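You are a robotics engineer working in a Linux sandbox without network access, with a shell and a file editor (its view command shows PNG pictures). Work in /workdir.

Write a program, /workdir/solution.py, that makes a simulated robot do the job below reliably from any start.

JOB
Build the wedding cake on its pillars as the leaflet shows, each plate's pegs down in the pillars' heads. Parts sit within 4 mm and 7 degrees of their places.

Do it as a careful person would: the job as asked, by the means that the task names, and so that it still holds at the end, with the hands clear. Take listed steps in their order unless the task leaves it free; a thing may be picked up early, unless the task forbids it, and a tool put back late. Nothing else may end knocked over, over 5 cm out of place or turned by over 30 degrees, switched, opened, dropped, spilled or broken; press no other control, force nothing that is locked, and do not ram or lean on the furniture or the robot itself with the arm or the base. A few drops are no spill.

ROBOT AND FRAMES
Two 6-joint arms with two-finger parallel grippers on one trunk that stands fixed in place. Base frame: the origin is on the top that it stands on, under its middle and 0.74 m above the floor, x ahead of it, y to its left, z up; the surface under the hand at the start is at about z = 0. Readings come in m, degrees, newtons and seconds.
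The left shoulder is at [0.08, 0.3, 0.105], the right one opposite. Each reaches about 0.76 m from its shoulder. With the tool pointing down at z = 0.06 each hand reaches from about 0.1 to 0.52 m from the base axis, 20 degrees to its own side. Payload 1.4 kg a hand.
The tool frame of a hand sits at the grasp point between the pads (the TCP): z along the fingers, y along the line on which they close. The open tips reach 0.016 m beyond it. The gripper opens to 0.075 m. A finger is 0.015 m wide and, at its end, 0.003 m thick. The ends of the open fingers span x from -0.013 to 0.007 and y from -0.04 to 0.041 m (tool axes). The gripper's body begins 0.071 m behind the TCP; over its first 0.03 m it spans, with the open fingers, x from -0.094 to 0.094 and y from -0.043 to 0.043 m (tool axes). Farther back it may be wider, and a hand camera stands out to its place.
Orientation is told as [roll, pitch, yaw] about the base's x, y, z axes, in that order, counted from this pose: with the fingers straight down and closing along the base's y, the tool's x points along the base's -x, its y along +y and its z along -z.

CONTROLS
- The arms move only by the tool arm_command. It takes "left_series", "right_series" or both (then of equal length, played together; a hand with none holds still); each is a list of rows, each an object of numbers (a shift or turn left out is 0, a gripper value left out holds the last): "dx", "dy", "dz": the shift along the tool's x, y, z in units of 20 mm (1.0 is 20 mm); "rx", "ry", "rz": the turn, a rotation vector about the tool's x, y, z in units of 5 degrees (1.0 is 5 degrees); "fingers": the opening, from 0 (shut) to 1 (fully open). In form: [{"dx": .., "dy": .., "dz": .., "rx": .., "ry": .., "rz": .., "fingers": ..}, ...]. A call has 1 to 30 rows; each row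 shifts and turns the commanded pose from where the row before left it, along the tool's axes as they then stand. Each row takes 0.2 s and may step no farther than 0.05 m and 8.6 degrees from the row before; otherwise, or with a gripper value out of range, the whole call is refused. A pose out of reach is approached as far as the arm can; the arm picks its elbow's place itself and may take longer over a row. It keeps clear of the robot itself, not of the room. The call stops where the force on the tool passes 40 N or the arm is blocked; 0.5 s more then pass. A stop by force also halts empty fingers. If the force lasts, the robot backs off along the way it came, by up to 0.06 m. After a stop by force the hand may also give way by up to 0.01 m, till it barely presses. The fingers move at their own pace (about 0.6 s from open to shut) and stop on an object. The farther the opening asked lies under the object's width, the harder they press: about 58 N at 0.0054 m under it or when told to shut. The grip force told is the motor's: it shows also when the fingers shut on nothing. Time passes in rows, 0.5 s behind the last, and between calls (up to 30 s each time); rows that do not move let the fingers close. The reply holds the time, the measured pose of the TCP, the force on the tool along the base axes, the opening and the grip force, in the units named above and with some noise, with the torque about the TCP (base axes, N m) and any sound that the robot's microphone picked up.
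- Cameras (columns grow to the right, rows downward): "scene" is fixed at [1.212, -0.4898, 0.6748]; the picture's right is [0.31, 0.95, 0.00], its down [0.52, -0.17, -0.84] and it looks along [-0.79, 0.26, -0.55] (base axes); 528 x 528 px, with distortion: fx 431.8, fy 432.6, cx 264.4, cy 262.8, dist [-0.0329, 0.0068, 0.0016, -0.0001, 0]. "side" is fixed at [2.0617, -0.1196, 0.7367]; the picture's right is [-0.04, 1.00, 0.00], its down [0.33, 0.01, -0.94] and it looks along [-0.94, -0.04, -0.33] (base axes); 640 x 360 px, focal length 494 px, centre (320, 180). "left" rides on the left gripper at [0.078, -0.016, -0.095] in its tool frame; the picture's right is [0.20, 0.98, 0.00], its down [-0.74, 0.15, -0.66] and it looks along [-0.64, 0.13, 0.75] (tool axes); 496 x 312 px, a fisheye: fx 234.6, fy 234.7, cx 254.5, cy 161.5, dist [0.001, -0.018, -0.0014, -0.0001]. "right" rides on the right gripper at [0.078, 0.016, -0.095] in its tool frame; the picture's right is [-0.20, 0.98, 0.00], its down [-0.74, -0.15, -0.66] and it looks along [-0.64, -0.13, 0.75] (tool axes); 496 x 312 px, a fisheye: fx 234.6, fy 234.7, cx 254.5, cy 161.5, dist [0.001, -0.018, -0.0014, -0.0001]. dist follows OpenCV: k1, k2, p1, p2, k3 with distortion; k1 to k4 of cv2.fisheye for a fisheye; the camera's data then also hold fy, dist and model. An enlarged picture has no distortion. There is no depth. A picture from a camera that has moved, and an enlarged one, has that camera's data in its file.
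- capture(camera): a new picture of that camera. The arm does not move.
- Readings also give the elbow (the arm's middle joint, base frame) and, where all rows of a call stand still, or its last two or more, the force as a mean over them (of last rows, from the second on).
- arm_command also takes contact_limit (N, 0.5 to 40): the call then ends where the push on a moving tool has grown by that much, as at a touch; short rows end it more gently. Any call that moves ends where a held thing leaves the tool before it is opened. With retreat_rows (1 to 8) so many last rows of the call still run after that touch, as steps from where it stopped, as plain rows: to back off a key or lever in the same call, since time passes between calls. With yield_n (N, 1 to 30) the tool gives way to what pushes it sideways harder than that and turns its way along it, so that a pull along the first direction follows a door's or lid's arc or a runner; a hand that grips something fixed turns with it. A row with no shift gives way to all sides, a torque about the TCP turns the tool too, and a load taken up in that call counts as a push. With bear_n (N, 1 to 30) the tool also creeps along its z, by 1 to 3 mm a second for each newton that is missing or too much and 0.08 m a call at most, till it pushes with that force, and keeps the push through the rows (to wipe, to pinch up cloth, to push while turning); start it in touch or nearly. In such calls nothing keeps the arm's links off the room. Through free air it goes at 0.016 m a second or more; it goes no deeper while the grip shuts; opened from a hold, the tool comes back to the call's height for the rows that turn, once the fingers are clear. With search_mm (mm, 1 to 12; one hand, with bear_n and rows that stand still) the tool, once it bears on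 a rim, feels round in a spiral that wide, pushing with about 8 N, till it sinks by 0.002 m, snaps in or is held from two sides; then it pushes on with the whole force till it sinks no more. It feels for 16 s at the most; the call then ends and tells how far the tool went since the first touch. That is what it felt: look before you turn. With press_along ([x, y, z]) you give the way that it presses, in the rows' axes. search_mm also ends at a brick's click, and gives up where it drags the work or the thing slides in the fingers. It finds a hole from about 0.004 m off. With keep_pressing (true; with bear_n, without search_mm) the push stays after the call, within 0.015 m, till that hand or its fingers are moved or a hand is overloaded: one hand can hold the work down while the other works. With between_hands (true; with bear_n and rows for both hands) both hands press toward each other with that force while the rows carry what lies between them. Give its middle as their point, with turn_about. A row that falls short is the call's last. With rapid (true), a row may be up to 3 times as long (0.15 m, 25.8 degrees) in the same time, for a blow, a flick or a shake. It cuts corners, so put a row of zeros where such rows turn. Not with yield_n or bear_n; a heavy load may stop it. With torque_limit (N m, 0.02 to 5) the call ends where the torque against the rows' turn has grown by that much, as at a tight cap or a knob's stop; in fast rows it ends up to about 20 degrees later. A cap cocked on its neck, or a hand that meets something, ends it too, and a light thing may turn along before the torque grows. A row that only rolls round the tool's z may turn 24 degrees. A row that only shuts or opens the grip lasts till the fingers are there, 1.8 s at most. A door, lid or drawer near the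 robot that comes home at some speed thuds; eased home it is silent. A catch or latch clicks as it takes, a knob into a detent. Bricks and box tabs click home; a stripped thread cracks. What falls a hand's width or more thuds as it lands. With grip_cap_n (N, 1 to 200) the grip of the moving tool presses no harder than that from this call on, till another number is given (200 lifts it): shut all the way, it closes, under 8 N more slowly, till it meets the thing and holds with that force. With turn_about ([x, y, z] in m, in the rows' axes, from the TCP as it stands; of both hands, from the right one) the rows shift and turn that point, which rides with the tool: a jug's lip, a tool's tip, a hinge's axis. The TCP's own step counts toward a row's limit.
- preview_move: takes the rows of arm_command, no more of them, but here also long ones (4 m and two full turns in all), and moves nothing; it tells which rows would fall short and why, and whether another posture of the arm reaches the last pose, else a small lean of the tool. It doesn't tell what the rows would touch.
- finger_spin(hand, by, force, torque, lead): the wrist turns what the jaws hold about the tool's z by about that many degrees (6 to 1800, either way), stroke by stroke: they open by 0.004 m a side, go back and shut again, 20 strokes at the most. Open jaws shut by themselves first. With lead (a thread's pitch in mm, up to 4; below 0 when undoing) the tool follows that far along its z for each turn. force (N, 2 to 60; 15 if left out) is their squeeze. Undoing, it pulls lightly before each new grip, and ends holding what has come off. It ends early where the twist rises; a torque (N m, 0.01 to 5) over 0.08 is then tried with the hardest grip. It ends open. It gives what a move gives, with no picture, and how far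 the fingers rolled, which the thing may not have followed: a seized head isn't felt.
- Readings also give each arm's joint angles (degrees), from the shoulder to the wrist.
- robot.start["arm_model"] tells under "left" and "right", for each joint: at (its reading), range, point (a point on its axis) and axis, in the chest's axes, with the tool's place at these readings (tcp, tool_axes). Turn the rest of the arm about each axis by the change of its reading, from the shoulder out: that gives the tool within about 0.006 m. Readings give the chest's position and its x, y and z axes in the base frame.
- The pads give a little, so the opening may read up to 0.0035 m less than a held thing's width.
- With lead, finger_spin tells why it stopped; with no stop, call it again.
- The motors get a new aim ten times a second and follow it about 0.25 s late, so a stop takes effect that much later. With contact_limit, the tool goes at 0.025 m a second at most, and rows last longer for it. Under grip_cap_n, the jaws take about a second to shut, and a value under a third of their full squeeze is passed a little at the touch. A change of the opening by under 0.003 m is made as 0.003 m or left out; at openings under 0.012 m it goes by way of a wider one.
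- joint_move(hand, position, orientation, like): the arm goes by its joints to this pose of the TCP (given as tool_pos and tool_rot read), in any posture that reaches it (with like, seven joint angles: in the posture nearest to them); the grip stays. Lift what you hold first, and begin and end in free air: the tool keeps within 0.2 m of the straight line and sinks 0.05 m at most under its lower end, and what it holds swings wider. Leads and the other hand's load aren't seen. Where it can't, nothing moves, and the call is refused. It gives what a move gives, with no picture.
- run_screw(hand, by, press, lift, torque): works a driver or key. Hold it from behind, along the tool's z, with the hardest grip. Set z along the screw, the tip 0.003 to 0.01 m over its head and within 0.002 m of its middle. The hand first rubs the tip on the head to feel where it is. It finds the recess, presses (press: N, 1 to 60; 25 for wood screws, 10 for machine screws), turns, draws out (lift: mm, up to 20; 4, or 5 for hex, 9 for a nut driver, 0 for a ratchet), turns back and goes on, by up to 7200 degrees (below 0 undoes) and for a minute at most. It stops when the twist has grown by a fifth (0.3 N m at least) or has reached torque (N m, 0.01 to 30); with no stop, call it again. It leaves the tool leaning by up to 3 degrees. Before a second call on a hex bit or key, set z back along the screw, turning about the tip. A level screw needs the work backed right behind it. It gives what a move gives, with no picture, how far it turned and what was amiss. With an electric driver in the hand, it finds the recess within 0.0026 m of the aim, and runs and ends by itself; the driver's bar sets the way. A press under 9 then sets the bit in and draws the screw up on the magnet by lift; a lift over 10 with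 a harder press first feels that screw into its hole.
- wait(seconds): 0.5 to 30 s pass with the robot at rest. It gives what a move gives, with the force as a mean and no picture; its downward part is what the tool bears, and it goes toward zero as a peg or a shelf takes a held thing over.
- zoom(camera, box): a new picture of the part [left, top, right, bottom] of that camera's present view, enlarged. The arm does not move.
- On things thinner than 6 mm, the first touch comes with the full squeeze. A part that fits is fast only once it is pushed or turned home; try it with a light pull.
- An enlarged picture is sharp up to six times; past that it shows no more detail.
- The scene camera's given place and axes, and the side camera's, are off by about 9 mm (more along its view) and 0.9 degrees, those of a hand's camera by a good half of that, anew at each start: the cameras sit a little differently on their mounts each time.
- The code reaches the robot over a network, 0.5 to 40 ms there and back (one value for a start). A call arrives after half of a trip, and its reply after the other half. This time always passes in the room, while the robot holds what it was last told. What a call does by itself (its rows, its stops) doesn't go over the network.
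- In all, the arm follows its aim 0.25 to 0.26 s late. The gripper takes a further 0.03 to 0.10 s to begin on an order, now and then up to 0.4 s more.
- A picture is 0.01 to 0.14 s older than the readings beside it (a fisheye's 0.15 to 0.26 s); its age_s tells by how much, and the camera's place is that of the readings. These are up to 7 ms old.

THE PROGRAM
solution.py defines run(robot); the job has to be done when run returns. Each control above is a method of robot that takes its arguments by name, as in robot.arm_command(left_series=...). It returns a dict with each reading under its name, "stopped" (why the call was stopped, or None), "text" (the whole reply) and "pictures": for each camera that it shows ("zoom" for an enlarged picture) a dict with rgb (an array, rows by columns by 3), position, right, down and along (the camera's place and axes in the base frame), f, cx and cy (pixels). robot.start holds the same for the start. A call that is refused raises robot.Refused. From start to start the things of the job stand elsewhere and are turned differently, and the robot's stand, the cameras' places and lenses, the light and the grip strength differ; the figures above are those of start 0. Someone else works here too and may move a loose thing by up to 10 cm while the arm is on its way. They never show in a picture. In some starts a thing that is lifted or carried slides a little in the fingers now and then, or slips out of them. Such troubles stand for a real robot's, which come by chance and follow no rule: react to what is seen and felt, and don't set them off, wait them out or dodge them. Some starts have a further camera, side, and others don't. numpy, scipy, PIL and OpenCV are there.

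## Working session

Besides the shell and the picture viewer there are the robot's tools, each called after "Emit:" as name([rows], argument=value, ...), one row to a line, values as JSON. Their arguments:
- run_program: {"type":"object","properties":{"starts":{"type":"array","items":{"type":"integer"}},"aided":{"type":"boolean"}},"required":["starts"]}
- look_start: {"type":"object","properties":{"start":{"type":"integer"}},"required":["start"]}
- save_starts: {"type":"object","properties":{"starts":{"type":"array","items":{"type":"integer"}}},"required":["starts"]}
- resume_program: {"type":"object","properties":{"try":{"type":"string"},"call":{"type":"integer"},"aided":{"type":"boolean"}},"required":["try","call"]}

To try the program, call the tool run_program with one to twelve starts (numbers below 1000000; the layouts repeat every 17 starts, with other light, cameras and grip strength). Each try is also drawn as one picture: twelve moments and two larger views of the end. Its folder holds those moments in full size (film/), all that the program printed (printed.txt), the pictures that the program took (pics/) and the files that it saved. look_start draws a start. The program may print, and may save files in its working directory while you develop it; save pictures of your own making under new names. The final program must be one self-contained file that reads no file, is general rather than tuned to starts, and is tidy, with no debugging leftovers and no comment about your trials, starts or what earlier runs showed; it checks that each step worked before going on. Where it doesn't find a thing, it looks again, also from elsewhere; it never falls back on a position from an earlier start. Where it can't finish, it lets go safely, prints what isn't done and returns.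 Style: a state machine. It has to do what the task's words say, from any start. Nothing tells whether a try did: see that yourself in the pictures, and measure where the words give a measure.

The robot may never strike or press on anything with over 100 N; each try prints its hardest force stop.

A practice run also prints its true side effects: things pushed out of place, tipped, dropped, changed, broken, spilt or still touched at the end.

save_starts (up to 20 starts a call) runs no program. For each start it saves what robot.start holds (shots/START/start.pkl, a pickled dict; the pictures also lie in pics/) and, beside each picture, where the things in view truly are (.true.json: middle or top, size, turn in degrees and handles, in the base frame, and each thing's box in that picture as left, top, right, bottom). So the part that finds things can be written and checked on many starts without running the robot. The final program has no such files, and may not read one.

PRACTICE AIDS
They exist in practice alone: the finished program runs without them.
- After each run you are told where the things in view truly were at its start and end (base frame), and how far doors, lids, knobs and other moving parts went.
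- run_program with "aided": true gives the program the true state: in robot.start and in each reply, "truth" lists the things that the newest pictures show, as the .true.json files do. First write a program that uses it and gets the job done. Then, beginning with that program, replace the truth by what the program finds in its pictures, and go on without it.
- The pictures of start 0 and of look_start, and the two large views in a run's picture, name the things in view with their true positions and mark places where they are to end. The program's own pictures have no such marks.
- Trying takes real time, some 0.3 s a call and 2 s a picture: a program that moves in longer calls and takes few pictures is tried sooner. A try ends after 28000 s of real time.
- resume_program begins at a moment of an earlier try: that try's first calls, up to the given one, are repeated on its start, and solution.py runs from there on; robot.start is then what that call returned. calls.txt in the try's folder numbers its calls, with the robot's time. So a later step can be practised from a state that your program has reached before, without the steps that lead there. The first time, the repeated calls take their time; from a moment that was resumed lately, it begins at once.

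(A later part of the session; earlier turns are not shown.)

Emit:
run_program(starts=[46,47,48,49,50,51,52,53,54,55,56,57])

```text
start 46: the program ran to its end; ended at 1163 s after 927 calls; force stops 0; side effects: none; picture: runs/019_start46/film.png
truly, at the start (base frame, m): bottom cake tier middle [0.343, -0.127, 0.036], turned 140.0 degrees; middle cake tier middle [0.583, -0.271, 0.034], turned 132.0 degrees; top cake tier middle [0.378, -0.421, 0.031], turned 131.0 degrees; tall cake pillar middle [0.266, 0.052, 0.048], turned -36.0 degrees; tall cake pillar middle [0.218, 0.088, 0.048], turned -36.0 degrees; tall cake pillar middle [0.169, 0.123, 0.048], turned -36.0 degrees; short cake pillar middle [0.301, 0.101, 0.04], turned -36.0 degrees; short cake pillar middle [0.253, 0.136, 0.04], turned -36.0 degrees; short cake pillar middle [0.205, 0.172, 0.04], turned -36.0 degrees; rose posy middle [0.158, -0.026, 0.04], turned -59.0 degrees; heart topper middle [0.112, 0.052, 0.048], turned 121.0 degrees; pillar block middle [0.235, 0.112, 0.016], turned 144.0 degrees; leaflet middle [0.286, -0.641, 0.133], turned 136.0 degrees; trimmings block middle [0.135, 0.013, 0.016], turned 121.0 degrees
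truly, at the end (base frame, m): bottom cake tier middle [0.343, -0.127, 0.036], turned 140.0 degrees; middle cake tier middle [0.342, -0.126, 0.15], turned 139.0 degrees; top cake tier middle [0.607, -0.39, 0.031], turned 74.0 degrees; tall cake pillar middle [0.307, -0.168, 0.089], turned -74.0 degrees; tall cake pillar middle [0.396, -0.136, 0.089], turned -82.0 degrees; tall cake pillar middle [0.324, -0.074, 0.089], turned -71.0 degrees; short cake pillar middle [0.319, -0.152, 0.192], turned -72.0 degrees; short cake pillar middle [0.375, -0.132, 0.192], turned -84.0 degrees; short cake pillar middle [0.33, -0.094, 0.192], turned -77.0 degrees; rose posy middle [0.342, -0.127, 0.081], turned -101.0 degrees; heart topper middle [0.112, 0.052, 0.048], turned 121.0 degrees
Trouble in PINCH: the right arm stopped: stopped in row 24 (right hand): the held thing left the tool; the commanded pose is now the measured one.
Trouble in SEEK: the top tier is not to be seen.
Trouble in SEEK: the top tier is not to be seen.
Trouble in SEEK: the top tier is not to be seen.
Trouble in SEEK: the top tier is not to be seen.
Trouble in SEEK: the top tier is not to be seen.
Trouble in SEEK: the top tier is not to be seen.
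Trouble in SEEK: the top tier is not to be seen.
Trouble in SEEK: the top tier is not to be seen.
Trouble in SEEK: the top tier is not to be seen.
Trouble in SEEK: the top tier is not to be seen.
Not done: top tier, heart topper.

start 47: the program ran to its end; ended at 889 s after 778 calls; force stops 0; side effects: none; picture: runs/019_start47/film.png
truly, at the start (base frame, m): bottom cake tier middle [0.382, -0.122, 0.036], turned 134.0 degrees; middle cake tier middle [0.58, -0.257, 0.034], turned 139.0 degrees; top cake tier middle [0.426, -0.36, 0.031], turned 136.0 degrees; tall cake pillar middle [0.29, 0.031, 0.048], turned -40.0 degrees; tall cake pillar middle [0.244, 0.069, 0.048], turned -40.0 degrees; tall cake pillar middle [0.198, 0.108, 0.048], turned -40.0 degrees; short cake pillar middle [0.328, 0.077, 0.04], turned -40.0 degrees; short cake pillar middle [0.282, 0.115, 0.04], turned -40.0 degrees; short cake pillar middle [0.236, 0.154, 0.04], turned -40.0 degrees; rose posy middle [0.178, -0.05, 0.04], turned -78.0 degrees; heart topper middle [0.159, 0.038, 0.048], turned 102.0 degrees; pillar block middle [0.263, 0.092, 0.016], turned 140.0 degrees; leaflet middle [0.386, -0.644, 0.133], turned 151.0 degrees; trimmings block middle [0.169, -0.006, 0.016], turned 102.0 degrees
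truly, at the end (base frame, m): bottom cake tier middle [0.382, -0.122, 0.036], turned 134.0 degrees; middle cake tier middle [0.381, -0.123, 0.15], turned 134.0 degrees; top cake tier middle [0.38, -0.122, 0.242], turned -106.0 degrees; tall cake pillar middle [0.435, -0.137, 0.089], turned -76.0 degrees; tall cake pillar middle [0.368, -0.07, 0.089], turned -66.0 degrees; tall cake pillar middle [0.343, -0.161, 0.089], turned -87.0 degrees; short cake pillar middle [0.356, -0.147, 0.192], turned -77.0 degrees; short cake pillar middle [0.413, -0.132, 0.192], turned -87.0 degrees; short cake pillar middle [0.372, -0.09, 0.192], turned -96.0 degrees; rose posy middle [0.382, -0.123, 0.081], turned -102.0 degrees; heart topper middle [0.38, -0.122, 0.289], turned -46.0 degrees
The cake is built.

start 48: the program ran to its end; ended at 885 s after 742 calls; force stops 0; side effects: none; picture: runs/019_start48/film.png
truly, at the start (base frame, m): bottom cake tier middle [0.374, -0.116, 0.036], turned 144.0 degrees; middle cake tier middle [0.616, -0.281, 0.034], turned 131.0 degrees; top cake tier middle [0.456, -0.402, 0.031], turned 123.0 degrees; tall cake pillar middle [0.265, 0.059, 0.048], turned -44.0 degrees; tall cake pillar middle [0.222, 0.1, 0.048], turned -44.0 degrees; tall cake pillar middle [0.178, 0.142, 0.048], turned -44.0 degrees; short cake pillar middle [0.307, 0.102, 0.04], turned -44.0 degrees; short cake pillar middle [0.263, 0.144, 0.04], turned -44.0 degrees; short cake pillar middle [0.22, 0.185, 0.04], turned -44.0 degrees; rose posy middle [0.185, 0.021, 0.04], turned -27.0 degrees; heart topper middle [0.105, 0.061, 0.048], turned 153.0 degrees; pillar block middle [0.242, 0.122, 0.016], turned 136.0 degrees; leaflet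 middle [0.297, -0.611, 0.133], turned 131.0 degrees; trimmings block middle [0.145, 0.041, 0.016], turned 153.0 degrees
truly, at the end (base frame, m): bottom cake tier middle [0.374, -0.116, 0.036], turned 144.0 degrees; middle cake tier middle [0.373, -0.115, 0.15], turned 144.0 degrees; top cake tier middle [0.372, -0.114, 0.242], turned -96.0 degrees; tall cake pillar middle [0.428, -0.122, 0.089], turned -78.0 degrees; tall cake pillar middle [0.341, -0.16, 0.089], turned -87.0 degrees; tall cake pillar middle [0.351, -0.066, 0.089], turned -76.0 degrees; short cake pillar middle [0.353, -0.142, 0.192], turned -77.0 degrees; short cake pillar middle [0.407, -0.118, 0.192], turned -87.0 degrees; short cake pillar middle [0.36, -0.084, 0.192], turned -86.0 degrees; rose posy middle [0.374, -0.116, 0.081], turned -17.0 degrees; heart topper middle [0.372, -0.114, 0.289], turned 144.0 degrees; pillar block middle [0.242, 0.122, 0.016], turned 136.0 degrees
Trouble in CALIBRATE: the bottom tier was moved during the calibration.
Trouble in NUDGE: the top tier has been moved.
The cake is built.

start 49: the program ran to its end; ended at 921 s after 788 calls; force stops 0; side effects: none; picture: runs/019_start49/film.png
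truly, at the start (base frame, m): bottom cake tier middle [0.367, -0.199, 0.036], turned 130.0 degrees; middle cake tier middle [0.622, -0.325, 0.034], turned 135.0 degrees; top cake tier middle [0.445, -0.441, 0.031], turned 113.0 degrees; tall cake pillar middle [0.284, 0.042, 0.048], turned -38.0 degrees; tall cake pillar middle [0.236, 0.079, 0.048], turned -38.0 degrees; tall cake pillar middle [0.189, 0.116, 0.048], turned -38.0 degrees; short cake pillar middle [0.321, 0.089, 0.04], turned -38.0 degrees; short cake pillar middle [0.274, 0.126, 0.04], turned -38.0 degrees; short cake pillar middle [0.227, 0.163, 0.04], turned -38.0 degrees; rose posy middle [0.231, -0.078, 0.04], turned -67.0 degrees; heart topper middle [0.196, 0.005, 0.048], turned 113.0 degrees; pillar block middle [0.255, 0.103, 0.016], turned 142.0 degrees; leaflet middle [0.31, -0.601, 0.133], turned 136.0 degrees; trimmings block middle [0.213, -0.036, 0.016], turned 113.0 degrees
truly, at the end (base frame, m): bottom cake tier middle [0.367, -0.199, 0.036], turned 130.0 degrees; middle cake tier middle [0.366, -0.198, 0.15], turned 130.0 degrees; top cake tier middle [0.364, -0.199, 0.242], turned -110.0 degrees; tall cake pillar middle [0.419, -0.218, 0.089], turned -92.0 degrees; tall cake pillar middle [0.357, -0.144, 0.089], turned -40.0 degrees; tall cake pillar middle [0.325, -0.234, 0.089], turned -101.0 degrees; short cake pillar middle [0.397, -0.211, 0.192], turned -103.0 degrees; short cake pillar middle [0.359, -0.164, 0.192], turned -100.0 degrees; short cake pillar middle [0.339, -0.22, 0.192], turned -85.0 degrees; rose posy middle [0.367, -0.199, 0.081], turned -101.0 degrees; heart topper middle [0.365, -0.199, 0.289], turned -50.0 degrees; leaflet middle [0.31, -0.601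, 0.133], turned 136.0 degrees; pillar block middle [0.255, 0.103, 0.016], turned 142.0 degrees
The cake is built.

start 50: the program ran to its end; ended at 864 s after 757 calls; force stops 0; side effects: none; picture: runs/019_start50/film.png
truly, at the start (base frame, m): bottom cake tier middle [0.395, -0.109, 0.036], turned 137.0 degrees; middle cake tier middle [0.605, -0.301, 0.034], turned 141.0 degrees; top cake tier middle [0.428, -0.364, 0.031], turned 135.0 degrees; tall cake pillar middle [0.301, 0.037, 0.048], turned -28.0 degrees; tall cake pillar middle [0.248, 0.066, 0.048], turned -28.0 degrees; tall cake pillar middle [0.195, 0.094, 0.048], turned -28.0 degrees; short cake pillar middle [0.329, 0.09, 0.04], turned -28.0 degrees; short cake pillar middle [0.277, 0.118, 0.04], turned -28.0 degrees; short cake pillar middle [0.224, 0.147, 0.04], turned -28.0 degrees; rose posy middle [0.149, -0.146, 0.04], turned -52.0 degrees; heart topper middle [0.093, -0.076, 0.048], turned 128.0 degrees; pillar block middle [0.262, 0.092, 0.016], turned 152.0 degrees; leaflet middle [0.347, -0.611, 0.133], turned 141.0 degrees; trimmings block middle [0.121, -0.111, 0.016], turned 128.0 degrees
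truly, at the end (base frame, m): bottom cake tier middle [0.395, -0.109, 0.036], turned 137.0 degrees; middle cake tier middle [0.395, -0.108, 0.15], turned 138.0 degrees; top cake tier middle [0.393, -0.108, 0.242], turned -102.0 degrees; tall cake pillar middle [0.378, -0.056, 0.089], turned -32.0 degrees; tall cake pillar middle [0.357, -0.149, 0.089], turned -63.0 degrees; tall cake pillar middle [0.449, -0.121, 0.089], turned -73.0 degrees; short cake pillar middle [0.384, -0.076, 0.192], turned -41.0 degrees; short cake pillar middle [0.371, -0.133, 0.192], turned -60.0 degrees; short cake pillar middle [0.427, -0.115, 0.192], turned -73.0 degrees; rose posy middle [0.395, -0.108, 0.081], turned -23.0 degrees; heart topper middle [0.394, -0.108, 0.289], turned -41.0 degrees; leaflet middle [0.347, -0.611, 0.133], turned 141.0 degrees
The cake is built.

start 51: the program ran to its end; ended at 858 s after 751 calls; force stops 0; side effects: none; picture: runs/019_start51/film.png
truly, at the start (base frame, m): bottom cake tier middle [0.376, -0.157, 0.036], turned 133.0 degrees; middle cake tier middle [0.599, -0.284, 0.034], turned 138.0 degrees; top cake tier middle [0.46, -0.392, 0.031], turned 131.0 degrees; tall cake pillar middle [0.278, -0.017, 0.048], turned -48.0 degrees; tall cake pillar middle [0.238, 0.028, 0.048], turned -48.0 degrees; tall cake pillar middle [0.198, 0.073, 0.048], turned -48.0 degrees; short cake pillar middle [0.323, 0.023, 0.04], turned -48.0 degrees; short cake pillar middle [0.283, 0.068, 0.04], turned -48.0 degrees; short cake pillar middle [0.243, 0.113, 0.04], turned -48.0 degrees; rose posy middle [0.198, -0.094, 0.04], turned -41.0 degrees; heart topper middle [0.13, -0.035, 0.048], turned 139.0 degrees; pillar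 block middle [0.261, 0.048, 0.016], turned 132.0 degrees; leaflet middle [0.388, -0.636, 0.133], turned 147.0 degrees; trimmings block middle [0.164, -0.065, 0.016], turned 139.0 degrees
truly, at the end (base frame, m): bottom cake tier middle [0.376, -0.157, 0.036], turned 133.0 degrees; middle cake tier middle [0.377, -0.157, 0.15], turned 133.0 degrees; top cake tier middle [0.378, -0.156, 0.242], turned -106.0 degrees; tall cake pillar middle [0.337, -0.195, 0.089], turned -91.0 degrees; tall cake pillar middle [0.429, -0.173, 0.089], turned -89.0 degrees; tall cake pillar middle [0.364, -0.104, 0.089], turned -36.0 degrees; short cake pillar middle [0.352, -0.179, 0.192], turned -77.0 degrees; short cake pillar middle [0.369, -0.124, 0.192], turned -79.0 degrees; short cake pillar middle [0.41, -0.166, 0.192], turned -88.0 degrees; rose posy middle [0.377, -0.157, 0.081], turned -27.0 degrees; heart topper middle [0.377, -0.156, 0.289], turned -46.0 degrees
The cake is built.

start 52: the program ran to its end; ended at 882 s after 770 calls; force stops 0; side effects: none; picture: runs/019_start52/film.png
truly, at the start (base frame, m): bottom cake tier middle [0.359, -0.142, 0.036], turned 130.0 degrees; middle cake tier middle [0.613, -0.281, 0.034], turned 140.0 degrees; top cake tier middle [0.444, -0.372, 0.031], turned 137.0 degrees; tall cake pillar middle [0.254, 0.025, 0.048], turned -47.0 degrees; tall cake pillar middle [0.212, 0.069, 0.048], turned -47.0 degrees; tall cake pillar middle [0.171, 0.112, 0.048], turned -47.0 degrees; short cake pillar middle [0.297, 0.066, 0.04], turned -47.0 degrees; short cake pillar middle [0.256, 0.11, 0.04], turned -47.0 degrees; short cake pillar middle [0.215, 0.153, 0.04], turned -47.0 degrees; rose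 posy middle [0.182, -0.044, 0.04], turned -37.0 degrees; heart topper middle [0.109, 0.01, 0.048], turned 143.0 degrees; pillar block middle [0.234, 0.089, 0.016], turned 133.0 degrees; leaflet middle [0.388, -0.64, 0.133], turned 122.0 degrees; trimmings block middle [0.146, -0.017, 0.016], turned 143.0 degrees
truly, at the end (base frame, m): bottom cake tier middle [0.359, -0.142, 0.036], turned 130.0 degrees; middle cake tier middle [0.359, -0.142, 0.15], turned 130.0 degrees; top cake tier middle [0.358, -0.14, 0.242], turned -110.0 degrees; tall cake pillar middle [0.349, -0.087, 0.089], turned -60.0 degrees; tall cake pillar middle [0.317, -0.178, 0.089], turned -91.0 degrees; tall cake pillar middle [0.411, -0.161, 0.089], turned -94.0 degrees; short cake pillar middle [0.332, -0.163, 0.192], turned -87.0 degrees; short cake pillar middle [0.39, -0.153, 0.192], turned -90.0 degrees; short cake pillar middle [0.352, -0.108, 0.192], turned -81.0 degrees; rose posy middle [0.359, -0.142, 0.081], turned -80.0 degrees; heart topper middle [0.358, -0.139, 0.289], turned -49.0 degrees; pillar block middle [0.234, 0.089, 0.016], turned 133.0 degrees
The cake is built.

start 53: the program ran to its end; ended at 873 s after 735 calls; force stops 0; side effects: none; picture: runs/019_start53/film.png
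truly, at the start (base frame, m): bottom cake tier middle [0.383, -0.16, 0.036], turned 138.0 degrees; middle cake tier middle [0.63, -0.297, 0.034], turned 134.0 degrees; top cake tier middle [0.473, -0.422, 0.031], turned 110.0 degrees; tall cake pillar middle [0.3, 0.046, 0.048], turned -29.0 degrees; tall cake pillar middle [0.247, 0.075, 0.048], turned -29.0 degrees; tall cake pillar middle [0.195, 0.105, 0.048], turned -29.0 degrees; short cake pillar middle [0.329, 0.099, 0.04], turned -29.0 degrees; short cake pillar middle [0.277, 0.128, 0.04], turned -29.0 degrees; short cake pillar middle [0.224, 0.157, 0.04], turned -29.0 degrees; rose posy middle [0.146, -0.155, 0.04], turned -46.0 degrees; heart topper middle [0.084, -0.09, 0.048], turned 134.0 degrees; pillar block middle [0.262, 0.102, 0.016], turned 151.0 degrees; leaflet middle [0.294, -0.558, 0.133], turned 144.0 degrees; trimmings block middle [0.115, -0.123, 0.016], turned 134.0 degrees
truly, at the end (base frame, m): bottom cake tier middle [0.383, -0.16, 0.036], turned 138.0 degrees; middle cake tier middle [0.384, -0.159, 0.15], turned 138.0 degrees; top cake tier middle [0.383, -0.159, 0.242], turned -102.0 degrees; tall cake pillar middle [0.366, -0.108, 0.089], turned -32.0 degrees; tall cake pillar middle [0.437, -0.172, 0.089], turned -70.0 degrees; tall cake pillar middle [0.345, -0.2, 0.089], turned -86.0 degrees; short cake pillar middle [0.373, -0.127, 0.192], turned -40.0 degrees; short cake pillar middle [0.416, -0.166, 0.192], turned -72.0 degrees; short cake pillar middle [0.361, -0.185, 0.192], turned -83.0 degrees; rose posy middle [0.382, -0.159, 0.081], turned -11.0 degrees; heart topper middle [0.383, -0.159, 0.289], turned -41.0 degrees; leaflet middle [0.294, -0.558, 0.133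], turned 144.0 degrees; pillar block middle [0.262, 0.102, 0.016], turned 151.0 degrees
The cake is built.

start 54: the program ran to its end; ended at 876 s after 765 calls; force stops 0; side effects: none; picture: runs/019_start54/film.png
truly, at the start (base frame, m): bottom cake tier middle [0.351, -0.162, 0.036], turned 135.0 degrees; middle cake tier middle [0.604, -0.277, 0.034], turned 132.0 degrees; top cake tier middle [0.458, -0.389, 0.031], turned 130.0 degrees; tall cake pillar middle [0.264, 0.035, 0.048], turned -38.0 degrees; tall cake pillar middle [0.217, 0.072, 0.048], turned -38.0 degrees; tall cake pillar middle [0.169, 0.109, 0.048], turned -38.0 degrees; short cake pillar middle [0.301, 0.083, 0.04], turned -38.0 degrees; short cake pillar middle [0.253, 0.12, 0.04], turned -38.0 degrees; short cake pillar middle [0.206, 0.156, 0.04], turned -38.0 degrees; rose posy middle [0.144, -0.016, 0.04], turned -65.0 degrees; heart topper middle [0.105, 0.066, 0.048], turned 115.0 degrees; pillar block middle [0.235, 0.096, 0.016], turned 142.0 degrees; leaflet middle [0.398, -0.591, 0.133], turned 134.0 degrees; trimmings block middle [0.124, 0.025, 0.016], turned 115.0 degrees
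truly, at the end (base frame, m): bottom cake tier middle [0.351, -0.162, 0.036], turned 135.0 degrees; middle cake tier middle [0.352, -0.162, 0.15], turned 135.0 degrees; top cake tier middle [0.35, -0.161, 0.242], turned -104.0 degrees; tall cake pillar middle [0.405, -0.176, 0.089], turned -85.0 degrees; tall cake pillar middle [0.337, -0.109, 0.089], turned -34.0 degrees; tall cake pillar middle [0.312, -0.201, 0.089], turned -85.0 degrees; short cake pillar middle [0.385, -0.17, 0.192], turned -76.0 degrees; short cake pillar middle [0.328, -0.186, 0.192], turned -77.0 degrees; short cake pillar middle [0.343, -0.129, 0.192], turned -75.0 degrees; rose posy middle [0.351, -0.162, 0.081], turned -115.0 degrees; heart topper middle [0.35, -0.161, 0.289], turned -45.0 degrees; leaflet middle [0.398, -0.591, 0.133], turned 134.0 degrees
The cake is built.

start 55: the program ran to its end; ended at 823 s after 719 calls; force stops 0; side effects: none; picture: runs/019_start55/film.png
truly, at the start (base frame, m): bottom cake tier middle [0.404, -0.15, 0.036], turned 146.0 degrees; middle cake tier middle [0.646, -0.333, 0.034], turned 135.0 degrees; top cake tier middle [0.476, -0.414, 0.031], turned 136.0 degrees; tall cake pillar middle [0.258, 0.009, 0.048], turned -53.0 degrees; tall cake pillar middle [0.222, 0.057, 0.048], turned -53.0 degrees; tall cake pillar middle [0.185, 0.105, 0.048], turned -53.0 degrees; short cake pillar middle [0.306, 0.046, 0.04], turned -53.0 degrees; short cake pillar middle [0.269, 0.093, 0.04], turned -53.0 degrees; short cake pillar middle [0.233, 0.141, 0.04], turned -53.0 degrees; rose posy middle [0.193, -0.081, 0.04], turned -29.0 degrees; heart topper middle [0.114, -0.037, 0.048], turned 151.0 degrees; leaflet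 middle [0.292, -0.536, 0.133], turned 121.0 degrees; pillar block middle [0.245, 0.075, 0.016], turned 127.0 degrees; trimmings block middle [0.154, -0.059, 0.016], turned 151.0 degrees
truly, at the end (base frame, m): bottom cake tier middle [0.404, -0.15, 0.036], turned 146.0 degrees; middle cake tier middle [0.405, -0.149, 0.15], turned 146.0 degrees; top cake tier middle [0.403, -0.148, 0.242], turned -93.0 degrees; tall cake pillar middle [0.373, -0.196, 0.089], turned -85.0 degrees; tall cake pillar middle [0.379, -0.101, 0.089], turned -54.0 degrees; tall cake pillar middle [0.459, -0.154, 0.089], turned -97.0 degrees; short cake pillar middle [0.389, -0.119, 0.192], turned -87.0 degrees; short cake pillar middle [0.438, -0.151, 0.192], turned -95.0 degrees; short cake pillar middle [0.386, -0.178, 0.192], turned -99.0 degrees; rose posy middle [0.403, -0.151, 0.081], turned -60.0 degrees; heart topper middle [0.403, -0.148, 0.289], turned -34.0 degrees; leaflet middle [0.292, -0.536, 0.133], turned 121.0 degrees
The cake is built.

start 56: the program ran to its end; ended at 934 s after 808 calls; force stops 0; side effects: none; picture: runs/019_start56/film.png
truly, at the start (base frame, m): bottom cake tier middle [0.368, -0.205, 0.036], turned 132.0 degrees; middle cake tier middle [0.655, -0.324, 0.034], turned 142.0 degrees; top cake tier middle [0.482, -0.439, 0.031], turned 127.0 degrees; tall cake pillar middle [0.261, 0.009, 0.048], turned -48.0 degrees; tall cake pillar middle [0.221, 0.053, 0.048], turned -48.0 degrees; tall cake pillar middle [0.18, 0.097, 0.048], turned -48.0 degrees; short cake pillar middle [0.305, 0.049, 0.04], turned -48.0 degrees; short cake pillar middle [0.265, 0.093, 0.04], turned -48.0 degrees; short cake pillar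 middle [0.225, 0.138, 0.04], turned -48.0 degrees; rose posy middle [0.165, -0.115, 0.04], turned -71.0 degrees; heart topper middle [0.136, -0.03, 0.048], turned 109.0 degrees; leaflet middle [0.284, -0.515, 0.133], turned 139.0 degrees; pillar block middle [0.243, 0.073, 0.016], turned 132.0 degrees; trimmings block middle [0.15, -0.073, 0.016], turned 109.0 degrees
truly, at the end (base frame, m): bottom cake tier middle [0.368, -0.205, 0.036], turned 132.0 degrees; middle cake tier middle [0.367, -0.204, 0.15], turned -108.0 degrees; top cake tier middle [0.366, -0.203, 0.242], turned -108.0 degrees; tall cake pillar middle [0.327, -0.241, 0.089], turned -98.0 degrees; tall cake pillar middle [0.356, -0.151, 0.089], turned -48.0 degrees; tall cake pillar middle [0.42, -0.221, 0.089], turned -108.0 degrees; short cake pillar middle [0.36, -0.17, 0.192], turned -78.0 degrees; short cake pillar middle [0.341, -0.226, 0.192], turned -99.0 degrees; short cake pillar middle [0.399, -0.214, 0.192], turned -102.0 degrees; rose posy middle [0.368, -0.205, 0.081], turned -98.0 degrees; heart topper middle [0.366, -0.203, 0.289], turned -48.0 degrees; leaflet middle [0.284, -0.515, 0.133], turned 139.0 degrees
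Trouble in HAND_OVER: there is no place to hand the middle tier over.
Trouble in HAND_OVER: there is no place to hand the middle tier over.
Trouble in HAND_OVER: there is no place to hand the middle tier over.
Trouble in HAND_OVER: there is no place to hand the middle tier over.
The cake is built.

start 57: the program ran to its end; ended at 907 s after 778 calls; force stops 0; side effects: none; picture: runs/019_start57/film.png
truly, at the start (base frame, m): bottom cake tier middle [0.38, -0.164, 0.036], turned 130.0 degrees; middle cake tier middle [0.647, -0.323, 0.034], turned 125.0 degrees; top cake tier middle [0.466, -0.398, 0.031], turned 140.0 degrees; tall cake pillar middle [0.254, 0.032, 0.048], turned -59.0 degrees; tall cake pillar middle [0.223, 0.084, 0.048], turned -59.0 degrees; tall cake pillar middle [0.192, 0.136, 0.048], turned -59.0 degrees; short cake pillar middle [0.305, 0.063, 0.04], turned -59.0 degrees; short cake pillar middle [0.275, 0.115, 0.04], turned -59.0 degrees; short cake pillar middle [0.244, 0.166, 0.04], turned -59.0 degrees; rose posy middle [0.146, -0.111, 0.04], turned -57.0 degrees; heart topper middle [0.097, -0.036, 0.048], turned 123.0 degrees; pillar block middle [0.249, 0.099, 0.016], turned 121.0 degrees; leaflet middle [0.367, -0.613, 0.133], turned 131.0 degrees; trimmings block middle [0.121, -0.073, 0.016], turned 123.0 degrees
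truly, at the end (base frame, m): bottom cake tier middle [0.38, -0.164, 0.036], turned 130.0 degrees; middle cake tier middle [0.381, -0.163, 0.15], turned 131.0 degrees; top cake tier middle [0.38, -0.162, 0.242], turned -109.0 degrees; tall cake pillar middle [0.37, -0.11, 0.089], turned -80.0 degrees; tall cake pillar middle [0.432, -0.182, 0.089], turned -105.0 degrees; tall cake pillar middle [0.338, -0.2, 0.089], turned -109.0 degrees; short cake pillar middle [0.413, -0.174, 0.192], turned -92.0 degrees; short cake pillar middle [0.355, -0.186, 0.192], turned -95.0 degrees; short cake pillar middle [0.375, -0.129, 0.192], turned -100.0 degrees; rose posy middle [0.38, -0.164, 0.081], turned -30.0 degrees; heart topper middle [0.381, -0.162, 0.289], turned -49.0 degrees
The cake is built.
```

```bash
cd /workdir; grep -n "==\|TROUBLE" runs/019_start46/log.txt | sed -n '45,75p' | cut -c1-120; awk '/== clear_way 8/{f=1} f' runs/019_start46/log.txt | head -120 | cut -c1-200
```

```text
556:== pick 7 t 557.2 cpu 103
580:== seat 7 t 582.0 cpu 106
602:== check 7 t 603.0 cpu 107
606:== survey 8 t 603.7 cpu 107
609:== choose 8 t 606.3 cpu 107
610:== clear_way 8 t 606.3 cpu 107
612:== nudge 8 t 606.3 cpu 117
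643:== survey 8 t 645.6 cpu 118
648:== choose 8 t 648.2 cpu 119
649:== clear_way 8 t 648.2 cpu 119
651:== pinch 8 t 648.2 cpu 121
681:!! TROUBLE pinch the right arm stopped: stopped in row 24 (right hand): the held thing left the tool; the commanded 
682:== recover 8 t 683.0 cpu 122
685:== survey 8 t 685.5 cpu 122
688:== choose 8 t 689.5 cpu 123
689:== seek 8 t 689.5 cpu 123
717:!! TROUBLE seek the top tier is not to be seen
718:== recover 8 t 735.8 cpu 158
721:== survey 8 t 738.1 cpu 158
722:== choose 8 t 738.1 cpu 159
723:== seek 8 t 738.1 cpu 159
751:!! TROUBLE seek the top tier is not to be seen
752:== recover 8 t 789.9 cpu 200
755:== survey 8 t 792.2 cpu 200
756:== choose 8 t 792.2 cpu 200
757:== seek 8 t 792.2 cpu 200
785:!! TROUBLE seek the top tier is not to be seen
786:== recover 8 t 842.8 cpu 240
789:== survey 8 t 845.1 cpu 240
790:== choose 8 t 845.1 cpu 241
791:== seek 8 t 845.1 cpu 241
== clear_way 8 t 606.3 cpu 107
    PLAN NUDGE 7.9 slope 70.0 head -15.0 up 0.0 ('top tier', 0.1)
== nudge 8 t 606.3 cpu 117
    route right 1 [-23. -13. 119.  52.  89.  -7.]
      play10 56 right t 619.1 p [ 305.9 -404.   111. ] read-cmd [-0.3 -1.3 -0.1] [ 0.17 -0.03  0.03] F [0.3, 1.0, 2.1] T [-0.01, 0.03, -0.04] w 0.0562 0.0 
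      play1  right t 620.4 p [ 306.5 -402.6  110.5] read-cmd [ 0.  -1.1 -0.7] [0.37 0.04 0.27] F [-2.7, 1.3, -1.3] T [0.03, -0.02, 0.06] w 0.0562 0.1 
      play1  right t 621.1 p [ 307.5 -402.7  111.5] read-cmd [ 1.4 -1.  -0.2] [ 0.48 -0.01  0.53] F [-0.1, -0.9, -1.7] T [0.02, -0.08, -0.01] w 0.0562 0.0 
      play1  right t 621.8 p [ 305.8 -403.4  111. ] read-cmd [ 0.9 -1.6 -0.3] [0.15 0.09 0.37] F [4.6, -1.3, 1.6] T [-0.01, -0.03, -0.06] w 0.0562 0.1 
      play1  right t 622.5 p [ 306.1 -402.1  110.8] read-cmd [ 1.  -0.7 -0.5] [-0.01  0.26  0.33] F [-0.3, -0.5, -0.4] T [0.0, -0.04, 0.03] w 0.0562 0.1 
      play1  right t 623.2 p [ 306.1 -402.1  110.8] read-cmd [ 1.  -0.7 -0.5] [-0.01  0.26  0.33] F [-0.7, -0.3, -1.0] T [0.02, 0.03, 0.0] w 0.0562 0.1 
   115_nudge_top_tier_right s=0.95 n=239 sh=0.92 [ 383.3 -422.3    0.6] yaw 131.9 lean 0.54 d [-1.4  1.5  0.6] [-0.46  0.28  0.26]  
      play8  right t 625.6 p [ 304.7 -401.    53.1] read-cmd [ 0.7 -0.5  1.1] [ 0.07 -0.05  0.27] F [0.9, -1.0, 1.7] T [0.03, 0.05, -0.04] w 0.0562 0.1 
      play1  right t 626.3 p [ 303.8 -401.1   51. ] read-cmd [-0.3 -0.4  0.5] [ 0.12 -0.26  0.22] F [0.6, 0.6, 0.8] T [0.0, 0.05, -0.03] w 0.0562 0.1 
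      play1  right t 627.0 p [ 305.3 -401.5   51. ] read-cmd [ 0.3 -0.6 -0.1] [0.23 0.03 0.24] F [-2.4, 0.6, -0.5] T [0.0, 0.0, 0.01] w 0.0562 0.0 
      play1  right t 627.7 p [ 305.2 -401.6   52. ] read-cmd [ 0.6 -1.   0.4] [0.29 0.08 0.23] F [1.5, -0.2, 2.1] T [0.04, 0.07, -0.02] w 0.0562 0.1 
      play1  right t 628.4 p [ 305.1 -401.6   52. ] read-cmd [ 0.5 -1.   0.4] [0.29 0.08 0.13] F [0.3, 0.0, -0.2] T [0.02, 0.02, -0.01] w 0.0562 0.0 
   116_nudge_top_tier_right s=0.88 n=194 sh=0.74 [ 383.5 -422.8    0.4] yaw 131.8 lean 0.53 d [ 0.2 -0.4 -0.2] [ 0.   -0.01 -0.07]  
      play3  right t 629.8 p [ 304.4 -401.5   34.6] read-cmd [-0.1 -0.6  1.5] [0.42 0.28 0.03] F [-0.8, -0.2, 1.9] T [0.0, 0.02, 0.01] w 0.0562 0.0 
      play1  right t 630.5 p [ 304.8 -401.3   32.4] read-cmd [-0.3 -0.2  0.3] [0.51 0.42 0.06] F [0.6, -0.9, 1.5] T [0.0, 0.08, -0.03] w 0.0562 0.1 
      play1  right t 631.2 p [ 305.4 -402.    27.2] read-cmd [ 0.1 -0.4  1.1] [0.23 0.22 0.04] F [0.3, -0.8, 1.2] T [0.04, 0.02, 0.0] w 0.0562 0.1 
      play1  right t 631.9 p [ 305.3 -401.5   25.8] read-cmd [ 0.3 -0.1  0.5] [0.13 0.05 0.16] F [-0.2, 0.1, -1.7] T [-0.03, -0.03, -0.06] w 0.0562 0.1 
      play1  right t 632.6 p [ 305.3 -402.8   25.7] read-cmd [ 0.5 -1.3 -0.1] [ 0.35 -0.21  0.1 ] F [-2.1, 1.2, -1.4] T [-0.04, -0.03, -0.05] w 0.0562 0.1 
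      play1  right t 633.4 p [ 305.6 -402.    25.6] read-cmd [ 1.  -1.4 -0.9] [ 0.46 -0.13  0.14] F [-2.4, 1.1, 0.5] T [0.0, -0.02, -0.01] w 0.0562 0.1 
      play2  right t 634.3 p [ 314.2 -403.3   21.2] read-cmd [ 0.6 -0.2 -1.2] [0.2  0.1  0.38] F [-4.7, 0.8, -1.1] T [-0.02, 0.05, 0.08] w 0.0562 0.1 
      play1  right t 635.0 p [ 314.4 -403.9   21.4] read-cmd [ 0.5  0.2 -1.2] [0.02 0.27 0.45] F [-1.2, 0.9, -1.4] T [-0.03, 0.04, 0.01] w 0.0562 0.1 
      play9  right t 637.3 p [ 376.5 -422.1   22.4] read-cmd [-0.4 -0.3 -0.5] [0.13 0.09 0.23] F [-4.4, 0.5, -0.1] T [-0.01, -0.03, 0.03] w 0.0562 0.1 
      play1  right t 638.1 p [ 377.3 -421.7   21.8] read-cmd [-0.5 -0.8 -0.3] [0.05 0.12 0.09] F [-2.0, 1.0, 0.3] T [-0.01, -0.02, 0.02] w 0.0562 0.1 
      play7  right t 640.0 p [ 426.8 -434.1   22. ] read-cmd [ 0.5 -0.8  0.2] [0.19 0.22 0.06] F [-4.2, 2.0, 0.1] T [-0.03, -0.01, -0.01] w 0.0562 0.2 
      play1  right t 640.7 p [ 426.3 -434.1   21.9] read-cmd [ 1.  -0.8  0.6] [0.29 0.29 0.04] F [0.7, 0.2, 0.1] T [0.01, 0.04, 0.01] w 0.0562 0.1 
      play1  right t 641.4 p [ 425.1 -433.9   20.5] read-cmd [ 0.3 -0.6 -0.5] [ 0.42  0.14 -0.04] F [6.4, -1.8, -1.2] T [-0.02, 0.11, -0.04] w 0.0562 0.0 
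      play1  right t 642.1 p [ 425.4 -434.2   20.9] read-cmd [-0.  -0.8 -0.8] [ 0.52 -0.03 -0.1 ] F [0.5, 0.0, -1.8] T [0.01, -0.08, -0.04] w 0.0562 0.1 
      play3  right t 643.3 p [ 402.6 -427.6   22. ] read-cmd [ 1.  -0.7 -0.1] [ 0.35 -0.09  0.05] F [2.4, -0.3, -0.1] T [-0.01, 0.01, -0.01] w 0.0562 0.0 
      play9  right t 645.6 p [ 401.  -427.5  110.2] read-cmd [ 0.2 -1.1 -1.3] [ 0.15 -0.24  0.21] F [0.9, 1.1, -0.3] T [-0.01, -0.04, -0.03] w 0.0562 0.1 
== survey 8 t 645.6 cpu 118
    route right 1 [  0. -20.  70.  65.  90.   0.]
      play10  right t 648.2 p [ 342.6 -303.6  401.5] read-cmd [ 0.4 -5.1 -0.9] [ 0.17 -0.   -0.04] F [1.2, 1.5, 3.4] T [-0.07, -0.01, -0.08] w 0.0562 0.1 
   not unmoved top tier
   117_survey_top_tier_scene s=0.86 n=259 sh=1.00 [ 488.  -452.1   -0.4] yaw 131.4 lean 0.05 d [ 7.9 -3.4 -0.8] [ 0.41 -0.26 -0.41]  
== choose 8 t 648.2 cpu 119
== clear_way 8 t 648.2 cpu 119
    PLAN PINCH 5.2 slope 30.0 head -28.0 up 0.9 (np.float64(0.0), np.float64(0.13))
== pinch 8 t 648.2 cpu 121
    route right 1 [-32. -18. 152. -17.  89.  89.]
      play16 18 right t 654.0 p [ 411.  -452.6  108.7] read-cmd [ 0.1 -1.8 -0. ] [-0.04  0.19  0.43] F [4.9, -2.3, 0.3] T [-0.04, -0.04, -0.1] w 0.02 0.0 
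      play1  right t 655.3 p [ 410.7 -450.9  107. ] read-cmd [-0.1 -1.9 -1.7] [0.44 0.08 0.47] F [0.3, -1.8, 0.8] T [0.0, 0.07, 0.02] w 0.02 0.0 
      play1  right t 656.0 p [ 410.3 -451.4  109.5] read-cmd [-0.8 -2.4 -0.5] [ 0.27 -0.06  0.09] F [-1.7, 1.9, -3.3] T [-0.05, -0.08, -0.07] w 0.02 0.0 
      play1  right t 656.8 p [ 411.1 -449.9  108. ] read-cmd [-0.6 -1.4 -1.1] [ 0.4  -0.14  0.14] F [0.0, -0.7, 1.5] T [-0.02, 0.01, 0.01] w 0.02 0.1 
      play1  right t 657.5 p [ 410.9 -450.8  108.7] read-cmd [-0.7 -1.4 -0.9] [ 0.48 -0.24 -0.01] F [0.4, 0.1, -1.3] T [-0.01, -0.02, -0.01] w 0.02 0.1 
      play1  right t 658.2 p [ 411.  -450.9  108.7] read-cmd [-0.6 -1.5 -0.9] [ 0.48 -0.24 -0.01] F [1.5, 0.6, -1.8] T [-0.03, -0.03, 0.01] w 0.02 0.1 
   118_pinch_top_tier_right s=0.90 n=253 sh=1.00 [ 488.8 -451.4    1.7] yaw 131.8 lean 0.55 d [0.6 0.6 1.7] [-0.51  0.19  0.34]  
      play8  right t 660.5 p [ 411.8 -450.1   51.1] read-cmd [-0.  -0.9 -0.1] [ 0.33 -0.2   0.22] F [-0.2, -1.3, 3.4] T [0.07, 0.08, 0.06] w 0.02 0.0 
      play1  right t 661.2 p [ 411.6 -450.1   50. ] read-cmd [ 0.1 -0.7 -0.4] [ 0.28 -0.09  0.39] F [3.6, -2.6, -2.7] T [0.01, -0.05, 0.05] w 0.02 0.0 
      play1  right t 662.0 p [ 411.6 -450.2   50. ] read-cmd [ 0.1 -0.8 -0.4] [ 0.28 -0.09  0.39] F [1.4, -0.5, 0.2] T [-0.02, 0.01, 0.01] w 0.02 0.1 
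   119_pinch_top_tier_right s=0.88 n=218 sh=0.84 [ 489.4 -450.7    1. ] yaw 131.9 lean 0.58 d [ 0.6  0.7 -0.7] [0.   0.08 0.17]  
      play3  right t 663.3 p [ 411.8 -449.4   32.2] read-cmd [-0.2 -0.5  0.3] [0.09 0.1  0.32] F [-0.5, -0.8, 3.8] T [0.0, 0.12, 0.05] w 0.02 0.0 
      play1  right t 664.0 p [ 411.4 -449.    31. ] read-cmd [-0.8  0.1 -0.4] [0.32 0.26 0.28] F [-0.6, 0.0, 1.2] T [-0.05, 0.01, -0.01] w 0.02 0.0 
      play1  right t 664.7 p [ 412.5 -450.2   25. ] read-cmd [-0.5 -0.5  0.1] [0.29 0.13 0.31] F [-0.4, 0.4, 2.0] T [-0.01, 0.08, 0.01] w 0.02 0.0 
      play1  right t 665.5 p [ 412.5 -450.1   25. ] read-cmd [-0.2 -0.9  0.5] [0.27 0.04 0.33] F [-0.2, 0.3, 2.3] T [0.0, 0.03, -0.03] w 0.02 0.0 
      play1  right t 666.2 p [ 411.4 -449.8   23.7] read-cmd [-0.9 -1.  -0.4] [0.29 0.03 0.26] F [0.0, 0.9, 2.3] T [0.02, 0.05, 0.01] w 0.02 0.1 
      play1  right t 666.9 p [ 412.2 -448.6   24.1] read-cmd [-0.8  0.  -0.7] [0.22 0.05 0.31] F [-0.2, -0.9, -0.7] T [-0.02, -0.03, 0.01] w 0.02 0.1 
      play4  right t 668.2 p [ 414.4 -450.2   19.2] read-cmd [ 1.3 -1.4  4.5] [-0.3  -1.03  0.41] F [-3.5, 0.8, 5.4] T [0.02, 0.12, -0.03] w 0.02 0.1 
      play2  right t 669.1 p [ 413.1 -448.6   24.1] read-cmd [ 0.1  0.  -0.7] [ 0.31 -0.    0.31] F [1.2, -1.3, -5.1] T [-0.05, -0.09, 0.0] w 0.02 0.1 
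      play1  right t 669.9 p [ 415.9 -452.    21.7] read-cmd [-0.5  0.  -0.8] [ 0.46 -0.01  0.24] F [-1.6, 1.9, 1.7] T [0.03, 0.05, 0.01] w 0.02 0.1 
      play1  right t 670.6 p [ 415.9 -452.    21.7] read-cmd [-1.1 -0.  -0.8] [ 0.57 -0.01  0.2 ] F [-1.9, 1.8, 0.9] T [0.01, 0.05, -0.03] w 0.02 0.0 
      play2  right t 671.5 p [ 424.  -455.6   23.2] read-cmd [-0.7  0.2  0.7] [ 0.44 -0.29  0.23] F [-2.1, 1.5, 1.6] T [-0.04, -0.05, 0.0] w 0.02 0.1 
      play1  right t 672.2 p [ 424.2 -456.2   21.5] read-cmd [-0.  -0.4  0.3] [ 0.54 -0.15  0.25] F [-2.2, 1.5, 2.2] T [0.07, 0.03, 0.02] w 0.02 0.0 
      play1  right t 672.9 p [ 430.6 -459.8   22. ] read-cmd [-0.  -0.6  0.5] [ 0.56 -0.17  0.29] F [-3.3, 1.1, 2.2] T [0.02, -0.06, 0.04] w 0.02 0.0 
      play3  right t 674.1 p [ 436.3 -461.8   19.5] read-cmd [ 2.  -0.9  3.4] [ 0.03 -0.9   0.12] F [-6.5, 0.5, 7.5] T [0.04, 0.17, 0.04] w 0.02 0.0 
      play1  right t 674.8 p [ 435.  -462.    19.6] read-cmd [ 2.7 -1.5  3.6] [-0.25 -1.21  0.12] F [2.1, -0.7, 0.4] T [-0.02, 0.1, -0.03] w 0.02 0.1 
      play3 0 right t 676.1 p [ 443.7 -467.3   39. ] read-cmd [10.6 -6.4 23.6] [-1.33 -5.92 -0.54] F [1.9, -0.4, 4.1] T [-0.04, -0.31, -0.09] w 0.0043 57.1 
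      play24  right t 683.0 p [ 431.5 -461.6  148.8] read-cmd [0. 0. 0.] [0. 0. 0.] F [1.3, -0.7, 0.8] T [0.0, 0.03, -0.02] w 0.0 43.6 
!! TROUBLE pinch the right arm stopped: stopped in row 24 (right hand): the held thing left the tool; the commanded pose is now the measured one
== recover 8 t 683.0 cpu 122
      play3 18 right t 684.3 p [ 431.4 -461.7  147.7] read-cmd [-0.1 -0.1 -1.1] [0.05 0.09 0.  ] F [-0.4, 0.9, 1.3] T [0.03, -0.01, 0.0] w 0.0181 0.0 
      play3 24 left t 685.5 p [327.5 296.  431.3] read-cmd [ 1.1 -0.1  0.9] [-0.08 -0.2   0.12] F [-0.8, -0.8, -1.5] T [0.01, -0.03, 0.06] w 0.0238 0.1 
== survey 8 t 685.5 cpu 122
    route right 1 [  0. -20.  70.  65.  90.   0.]
      play17  right t 689.5 p [ 342.6 -300.   400.6] read-cmd [ 0.5 -1.2 -1.7] [ 0.21  0.1  -0.15] F [1.3, -0.7, -2.6] T [0.06, -0.07, 0.0] w 0.0181 0.1 
== choose 8 t 689.5 cpu 123
== seek 8 t 689.5 cpu 123
   123_seek_top_tier_scene s=0.11 n=265 sh=1.00 [ 353.5 -131.5  190.5] yaw 140.1 lean 2.20   
   124_seek_top_tier_scene s=0.37 n=258 sh=0.99 [ 614.2 -390.7   35.7] yaw -5.0 lean 0.06   
   125_seek_top_tier_scene s=0.09 n=232 sh=0.88 [276.8  68.5 -10.6] yaw -5.2 lean 1.34   
   126_seek_top_tier_scene s=0.36 n=260 sh=1.00 [ 614.3 -390.6   36. ] yaw -64.7 lean 0.11   
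   127_seek_top_tier_scene s=0.10 n=212 sh=0.80 [266.1  98.6   0.7] yaw -51.3 lean 4.54   
   128_seek_top_tier_scene s=0.17 n=264 sh=1.00 [ 219.4 -481.1   -1. ] yaw 4.5 lean 1.47   
   129_seek_top_tier_scene s=0.67 n=21 sh=0.08 [243.2 -71.   -4.6] yaw -32.0 lean 1.64   
    route right 1 [-17.  21.  71.  71.  95.  13.]
      play9  right t 704.9 p [ 438.1 -415.7  162.7] read-cmd [ 1.3 -0.3  0.5] [-0.06 -0.18  0.48] F [-5.7, 1.5, -2.4] T [0.0, -0.05, 0.05] w 0.0181 0.0 
      play1  right t 705.6 p [ 438.2 -415.7  162.7] read-cmd [ 1.4 -0.3  0.5] [-0.06 -0.18  0.48] F [-3.3, 1.0, -2.3] T [0.02, -0.04, 0.04] w 0.0181 0.0 
   130_seek_top_tier_right s=0.13 n=261 sh=1.00 [ 595.9 -398.6    6. ] yaw -21.6 lean 2.64   
   131_seek_top_tier_right s=0.20 n=264 sh=1.00 [ 562.8 -383.6   29.8] yaw 50.5 lean 9.55   
   132_seek_top_tier_right s=0.07 n=251 sh=0.99 [ 381.6 -522.7  -15.3] yaw 8.8 lean 1.71   
   133_seek_top_tier_right s=0.05 n=258 sh=1.00 [ 441.  -554.5   -9.5] yaw 44.0 lean 2.69   
   134_seek_top_tier_right s=0.05 n=257 sh=1.00 [ 460.7 -566.1   -1.2] yaw 48.4 lean 1.60   
   135_seek_top_tier_right s=0.04 n=221 sh=0.84 [ 500.1 -568.     5.4] yaw -45.6 lean 0.98   
    route right 1 [ 10. -31. 145.   1. 148. -54.]
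      play16  right t 720.3 p [ 340.2 -417.6  198.7] read-cmd [-0.4  0.7  0.3] [0.15 0.34 0.31] F [2.3, 0.9, 1.4] T [0.03, 0.06, 0.04] w 0.0181 0.0 
      play1  right t 721.0 p [ 340.2 -417.6  198.6] read-cmd [-0.4  0.7  0.2] [0.15 0.34 0.31] F [2.7, 0.9, 0.3] T [0.03, 0.0, 0.01] w 0.0181 0.0 
   136_seek_top_tier_right s=0.29 n=273 sh=1.00 [ 579.7 -392.5    7.1] yaw 24.6 lean 10.06   
   137_seek_top_tier_right s=0.14 n=266 sh=1.00 [ 488.2 -401.3    0.7] yaw 53.1 lean 9.72   
   138_seek_top_tier_right s=0.17 n=267 sh=1.00 [ 473.4 -401.7    7.4] yaw 6.1 lean 10.28   
   139_seek_top_tier_right s=0.10 n=266 sh=1.00 [ 540.  -541.4   19.4] yaw 35.5 lean 7.35   
   140_seek_top_tier_right s=0.10 n=267 sh=1.00 [ 565.3 -532.2   15.7] yaw -0.6 lean 8.34   
   141_seek_top_tier_right s=0.22 n=270 sh=1.00 [ 591.9 -372.1    9.5] yaw 51.2 lean 7.84   
    route right 1 [  0. -20.  70.  65.  90.   0.]
      play11  right t 735.8 p [ 343.1 -298.9  402.5] read-cmd [1.  0.  0.2] [-0.04  0.1   0.31] F [-1.4, 1.9, -4.1] T [-0.04, -0.07, -0.02] w 0.0181 0.1 
!! TROUBLE seek the top tier is not to be seen
== recover 8 t 735.8 cpu 158
      play3 18 right t 737.0 p [ 343.1 -299.   403. ] read-cmd [ 1.  -0.1  0.7] [-0.08 -0.    0.32] F [0.0, 0.4, -2.6] T [-0.03, -0.02, 0.0] w 0.0181 0.0 
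      play3 24 left t 738.1 p [327.6 295.9 431.4] read-cmd [ 1.2 -0.2  1. ] [-0.08 -0.2   0.12] F [-0.9, 0.7, 0.1] T [-0.03, -0.04, -0.01] w 0.0238 0.0 
== survey 8 t 738.1 cpu 158
== choose 8 t 738.1 cpu 159
== seek 8 t 738.1 cpu 159
   145_seek_top_tier_scene s=0.11 n=265 sh=1.00 [ 353.2 -131.4  190.4] yaw 140.1 lean 2.14   
   146_seek_top_tier_scene s=0.37 n=258 sh=0.99 [ 614.1 -390.7   35.5] yaw 54.6 lean 0.06   
   147_seek_top_tier_scene s=0.08 n=160 sh=0.60 [245.1  92.7 -11.5] yaw 39.1 lean 4.27   
   148_seek_top_tier_scene s=0.36 n=258 sh=0.99 [ 614.1 -390.7   35.7] yaw -59.3 lean 0.02   
   149_seek_top_tier_scene s=0.11 n=196 sh=0.74 [263.8  98.7  -8. ] yaw 28.1 lean 4.97   
   150_seek_top_tier_scene s=0.16 n=264 sh=1.00 [ 219.5 -481.1   -1. ] yaw 4.6 lean 1.45   
```

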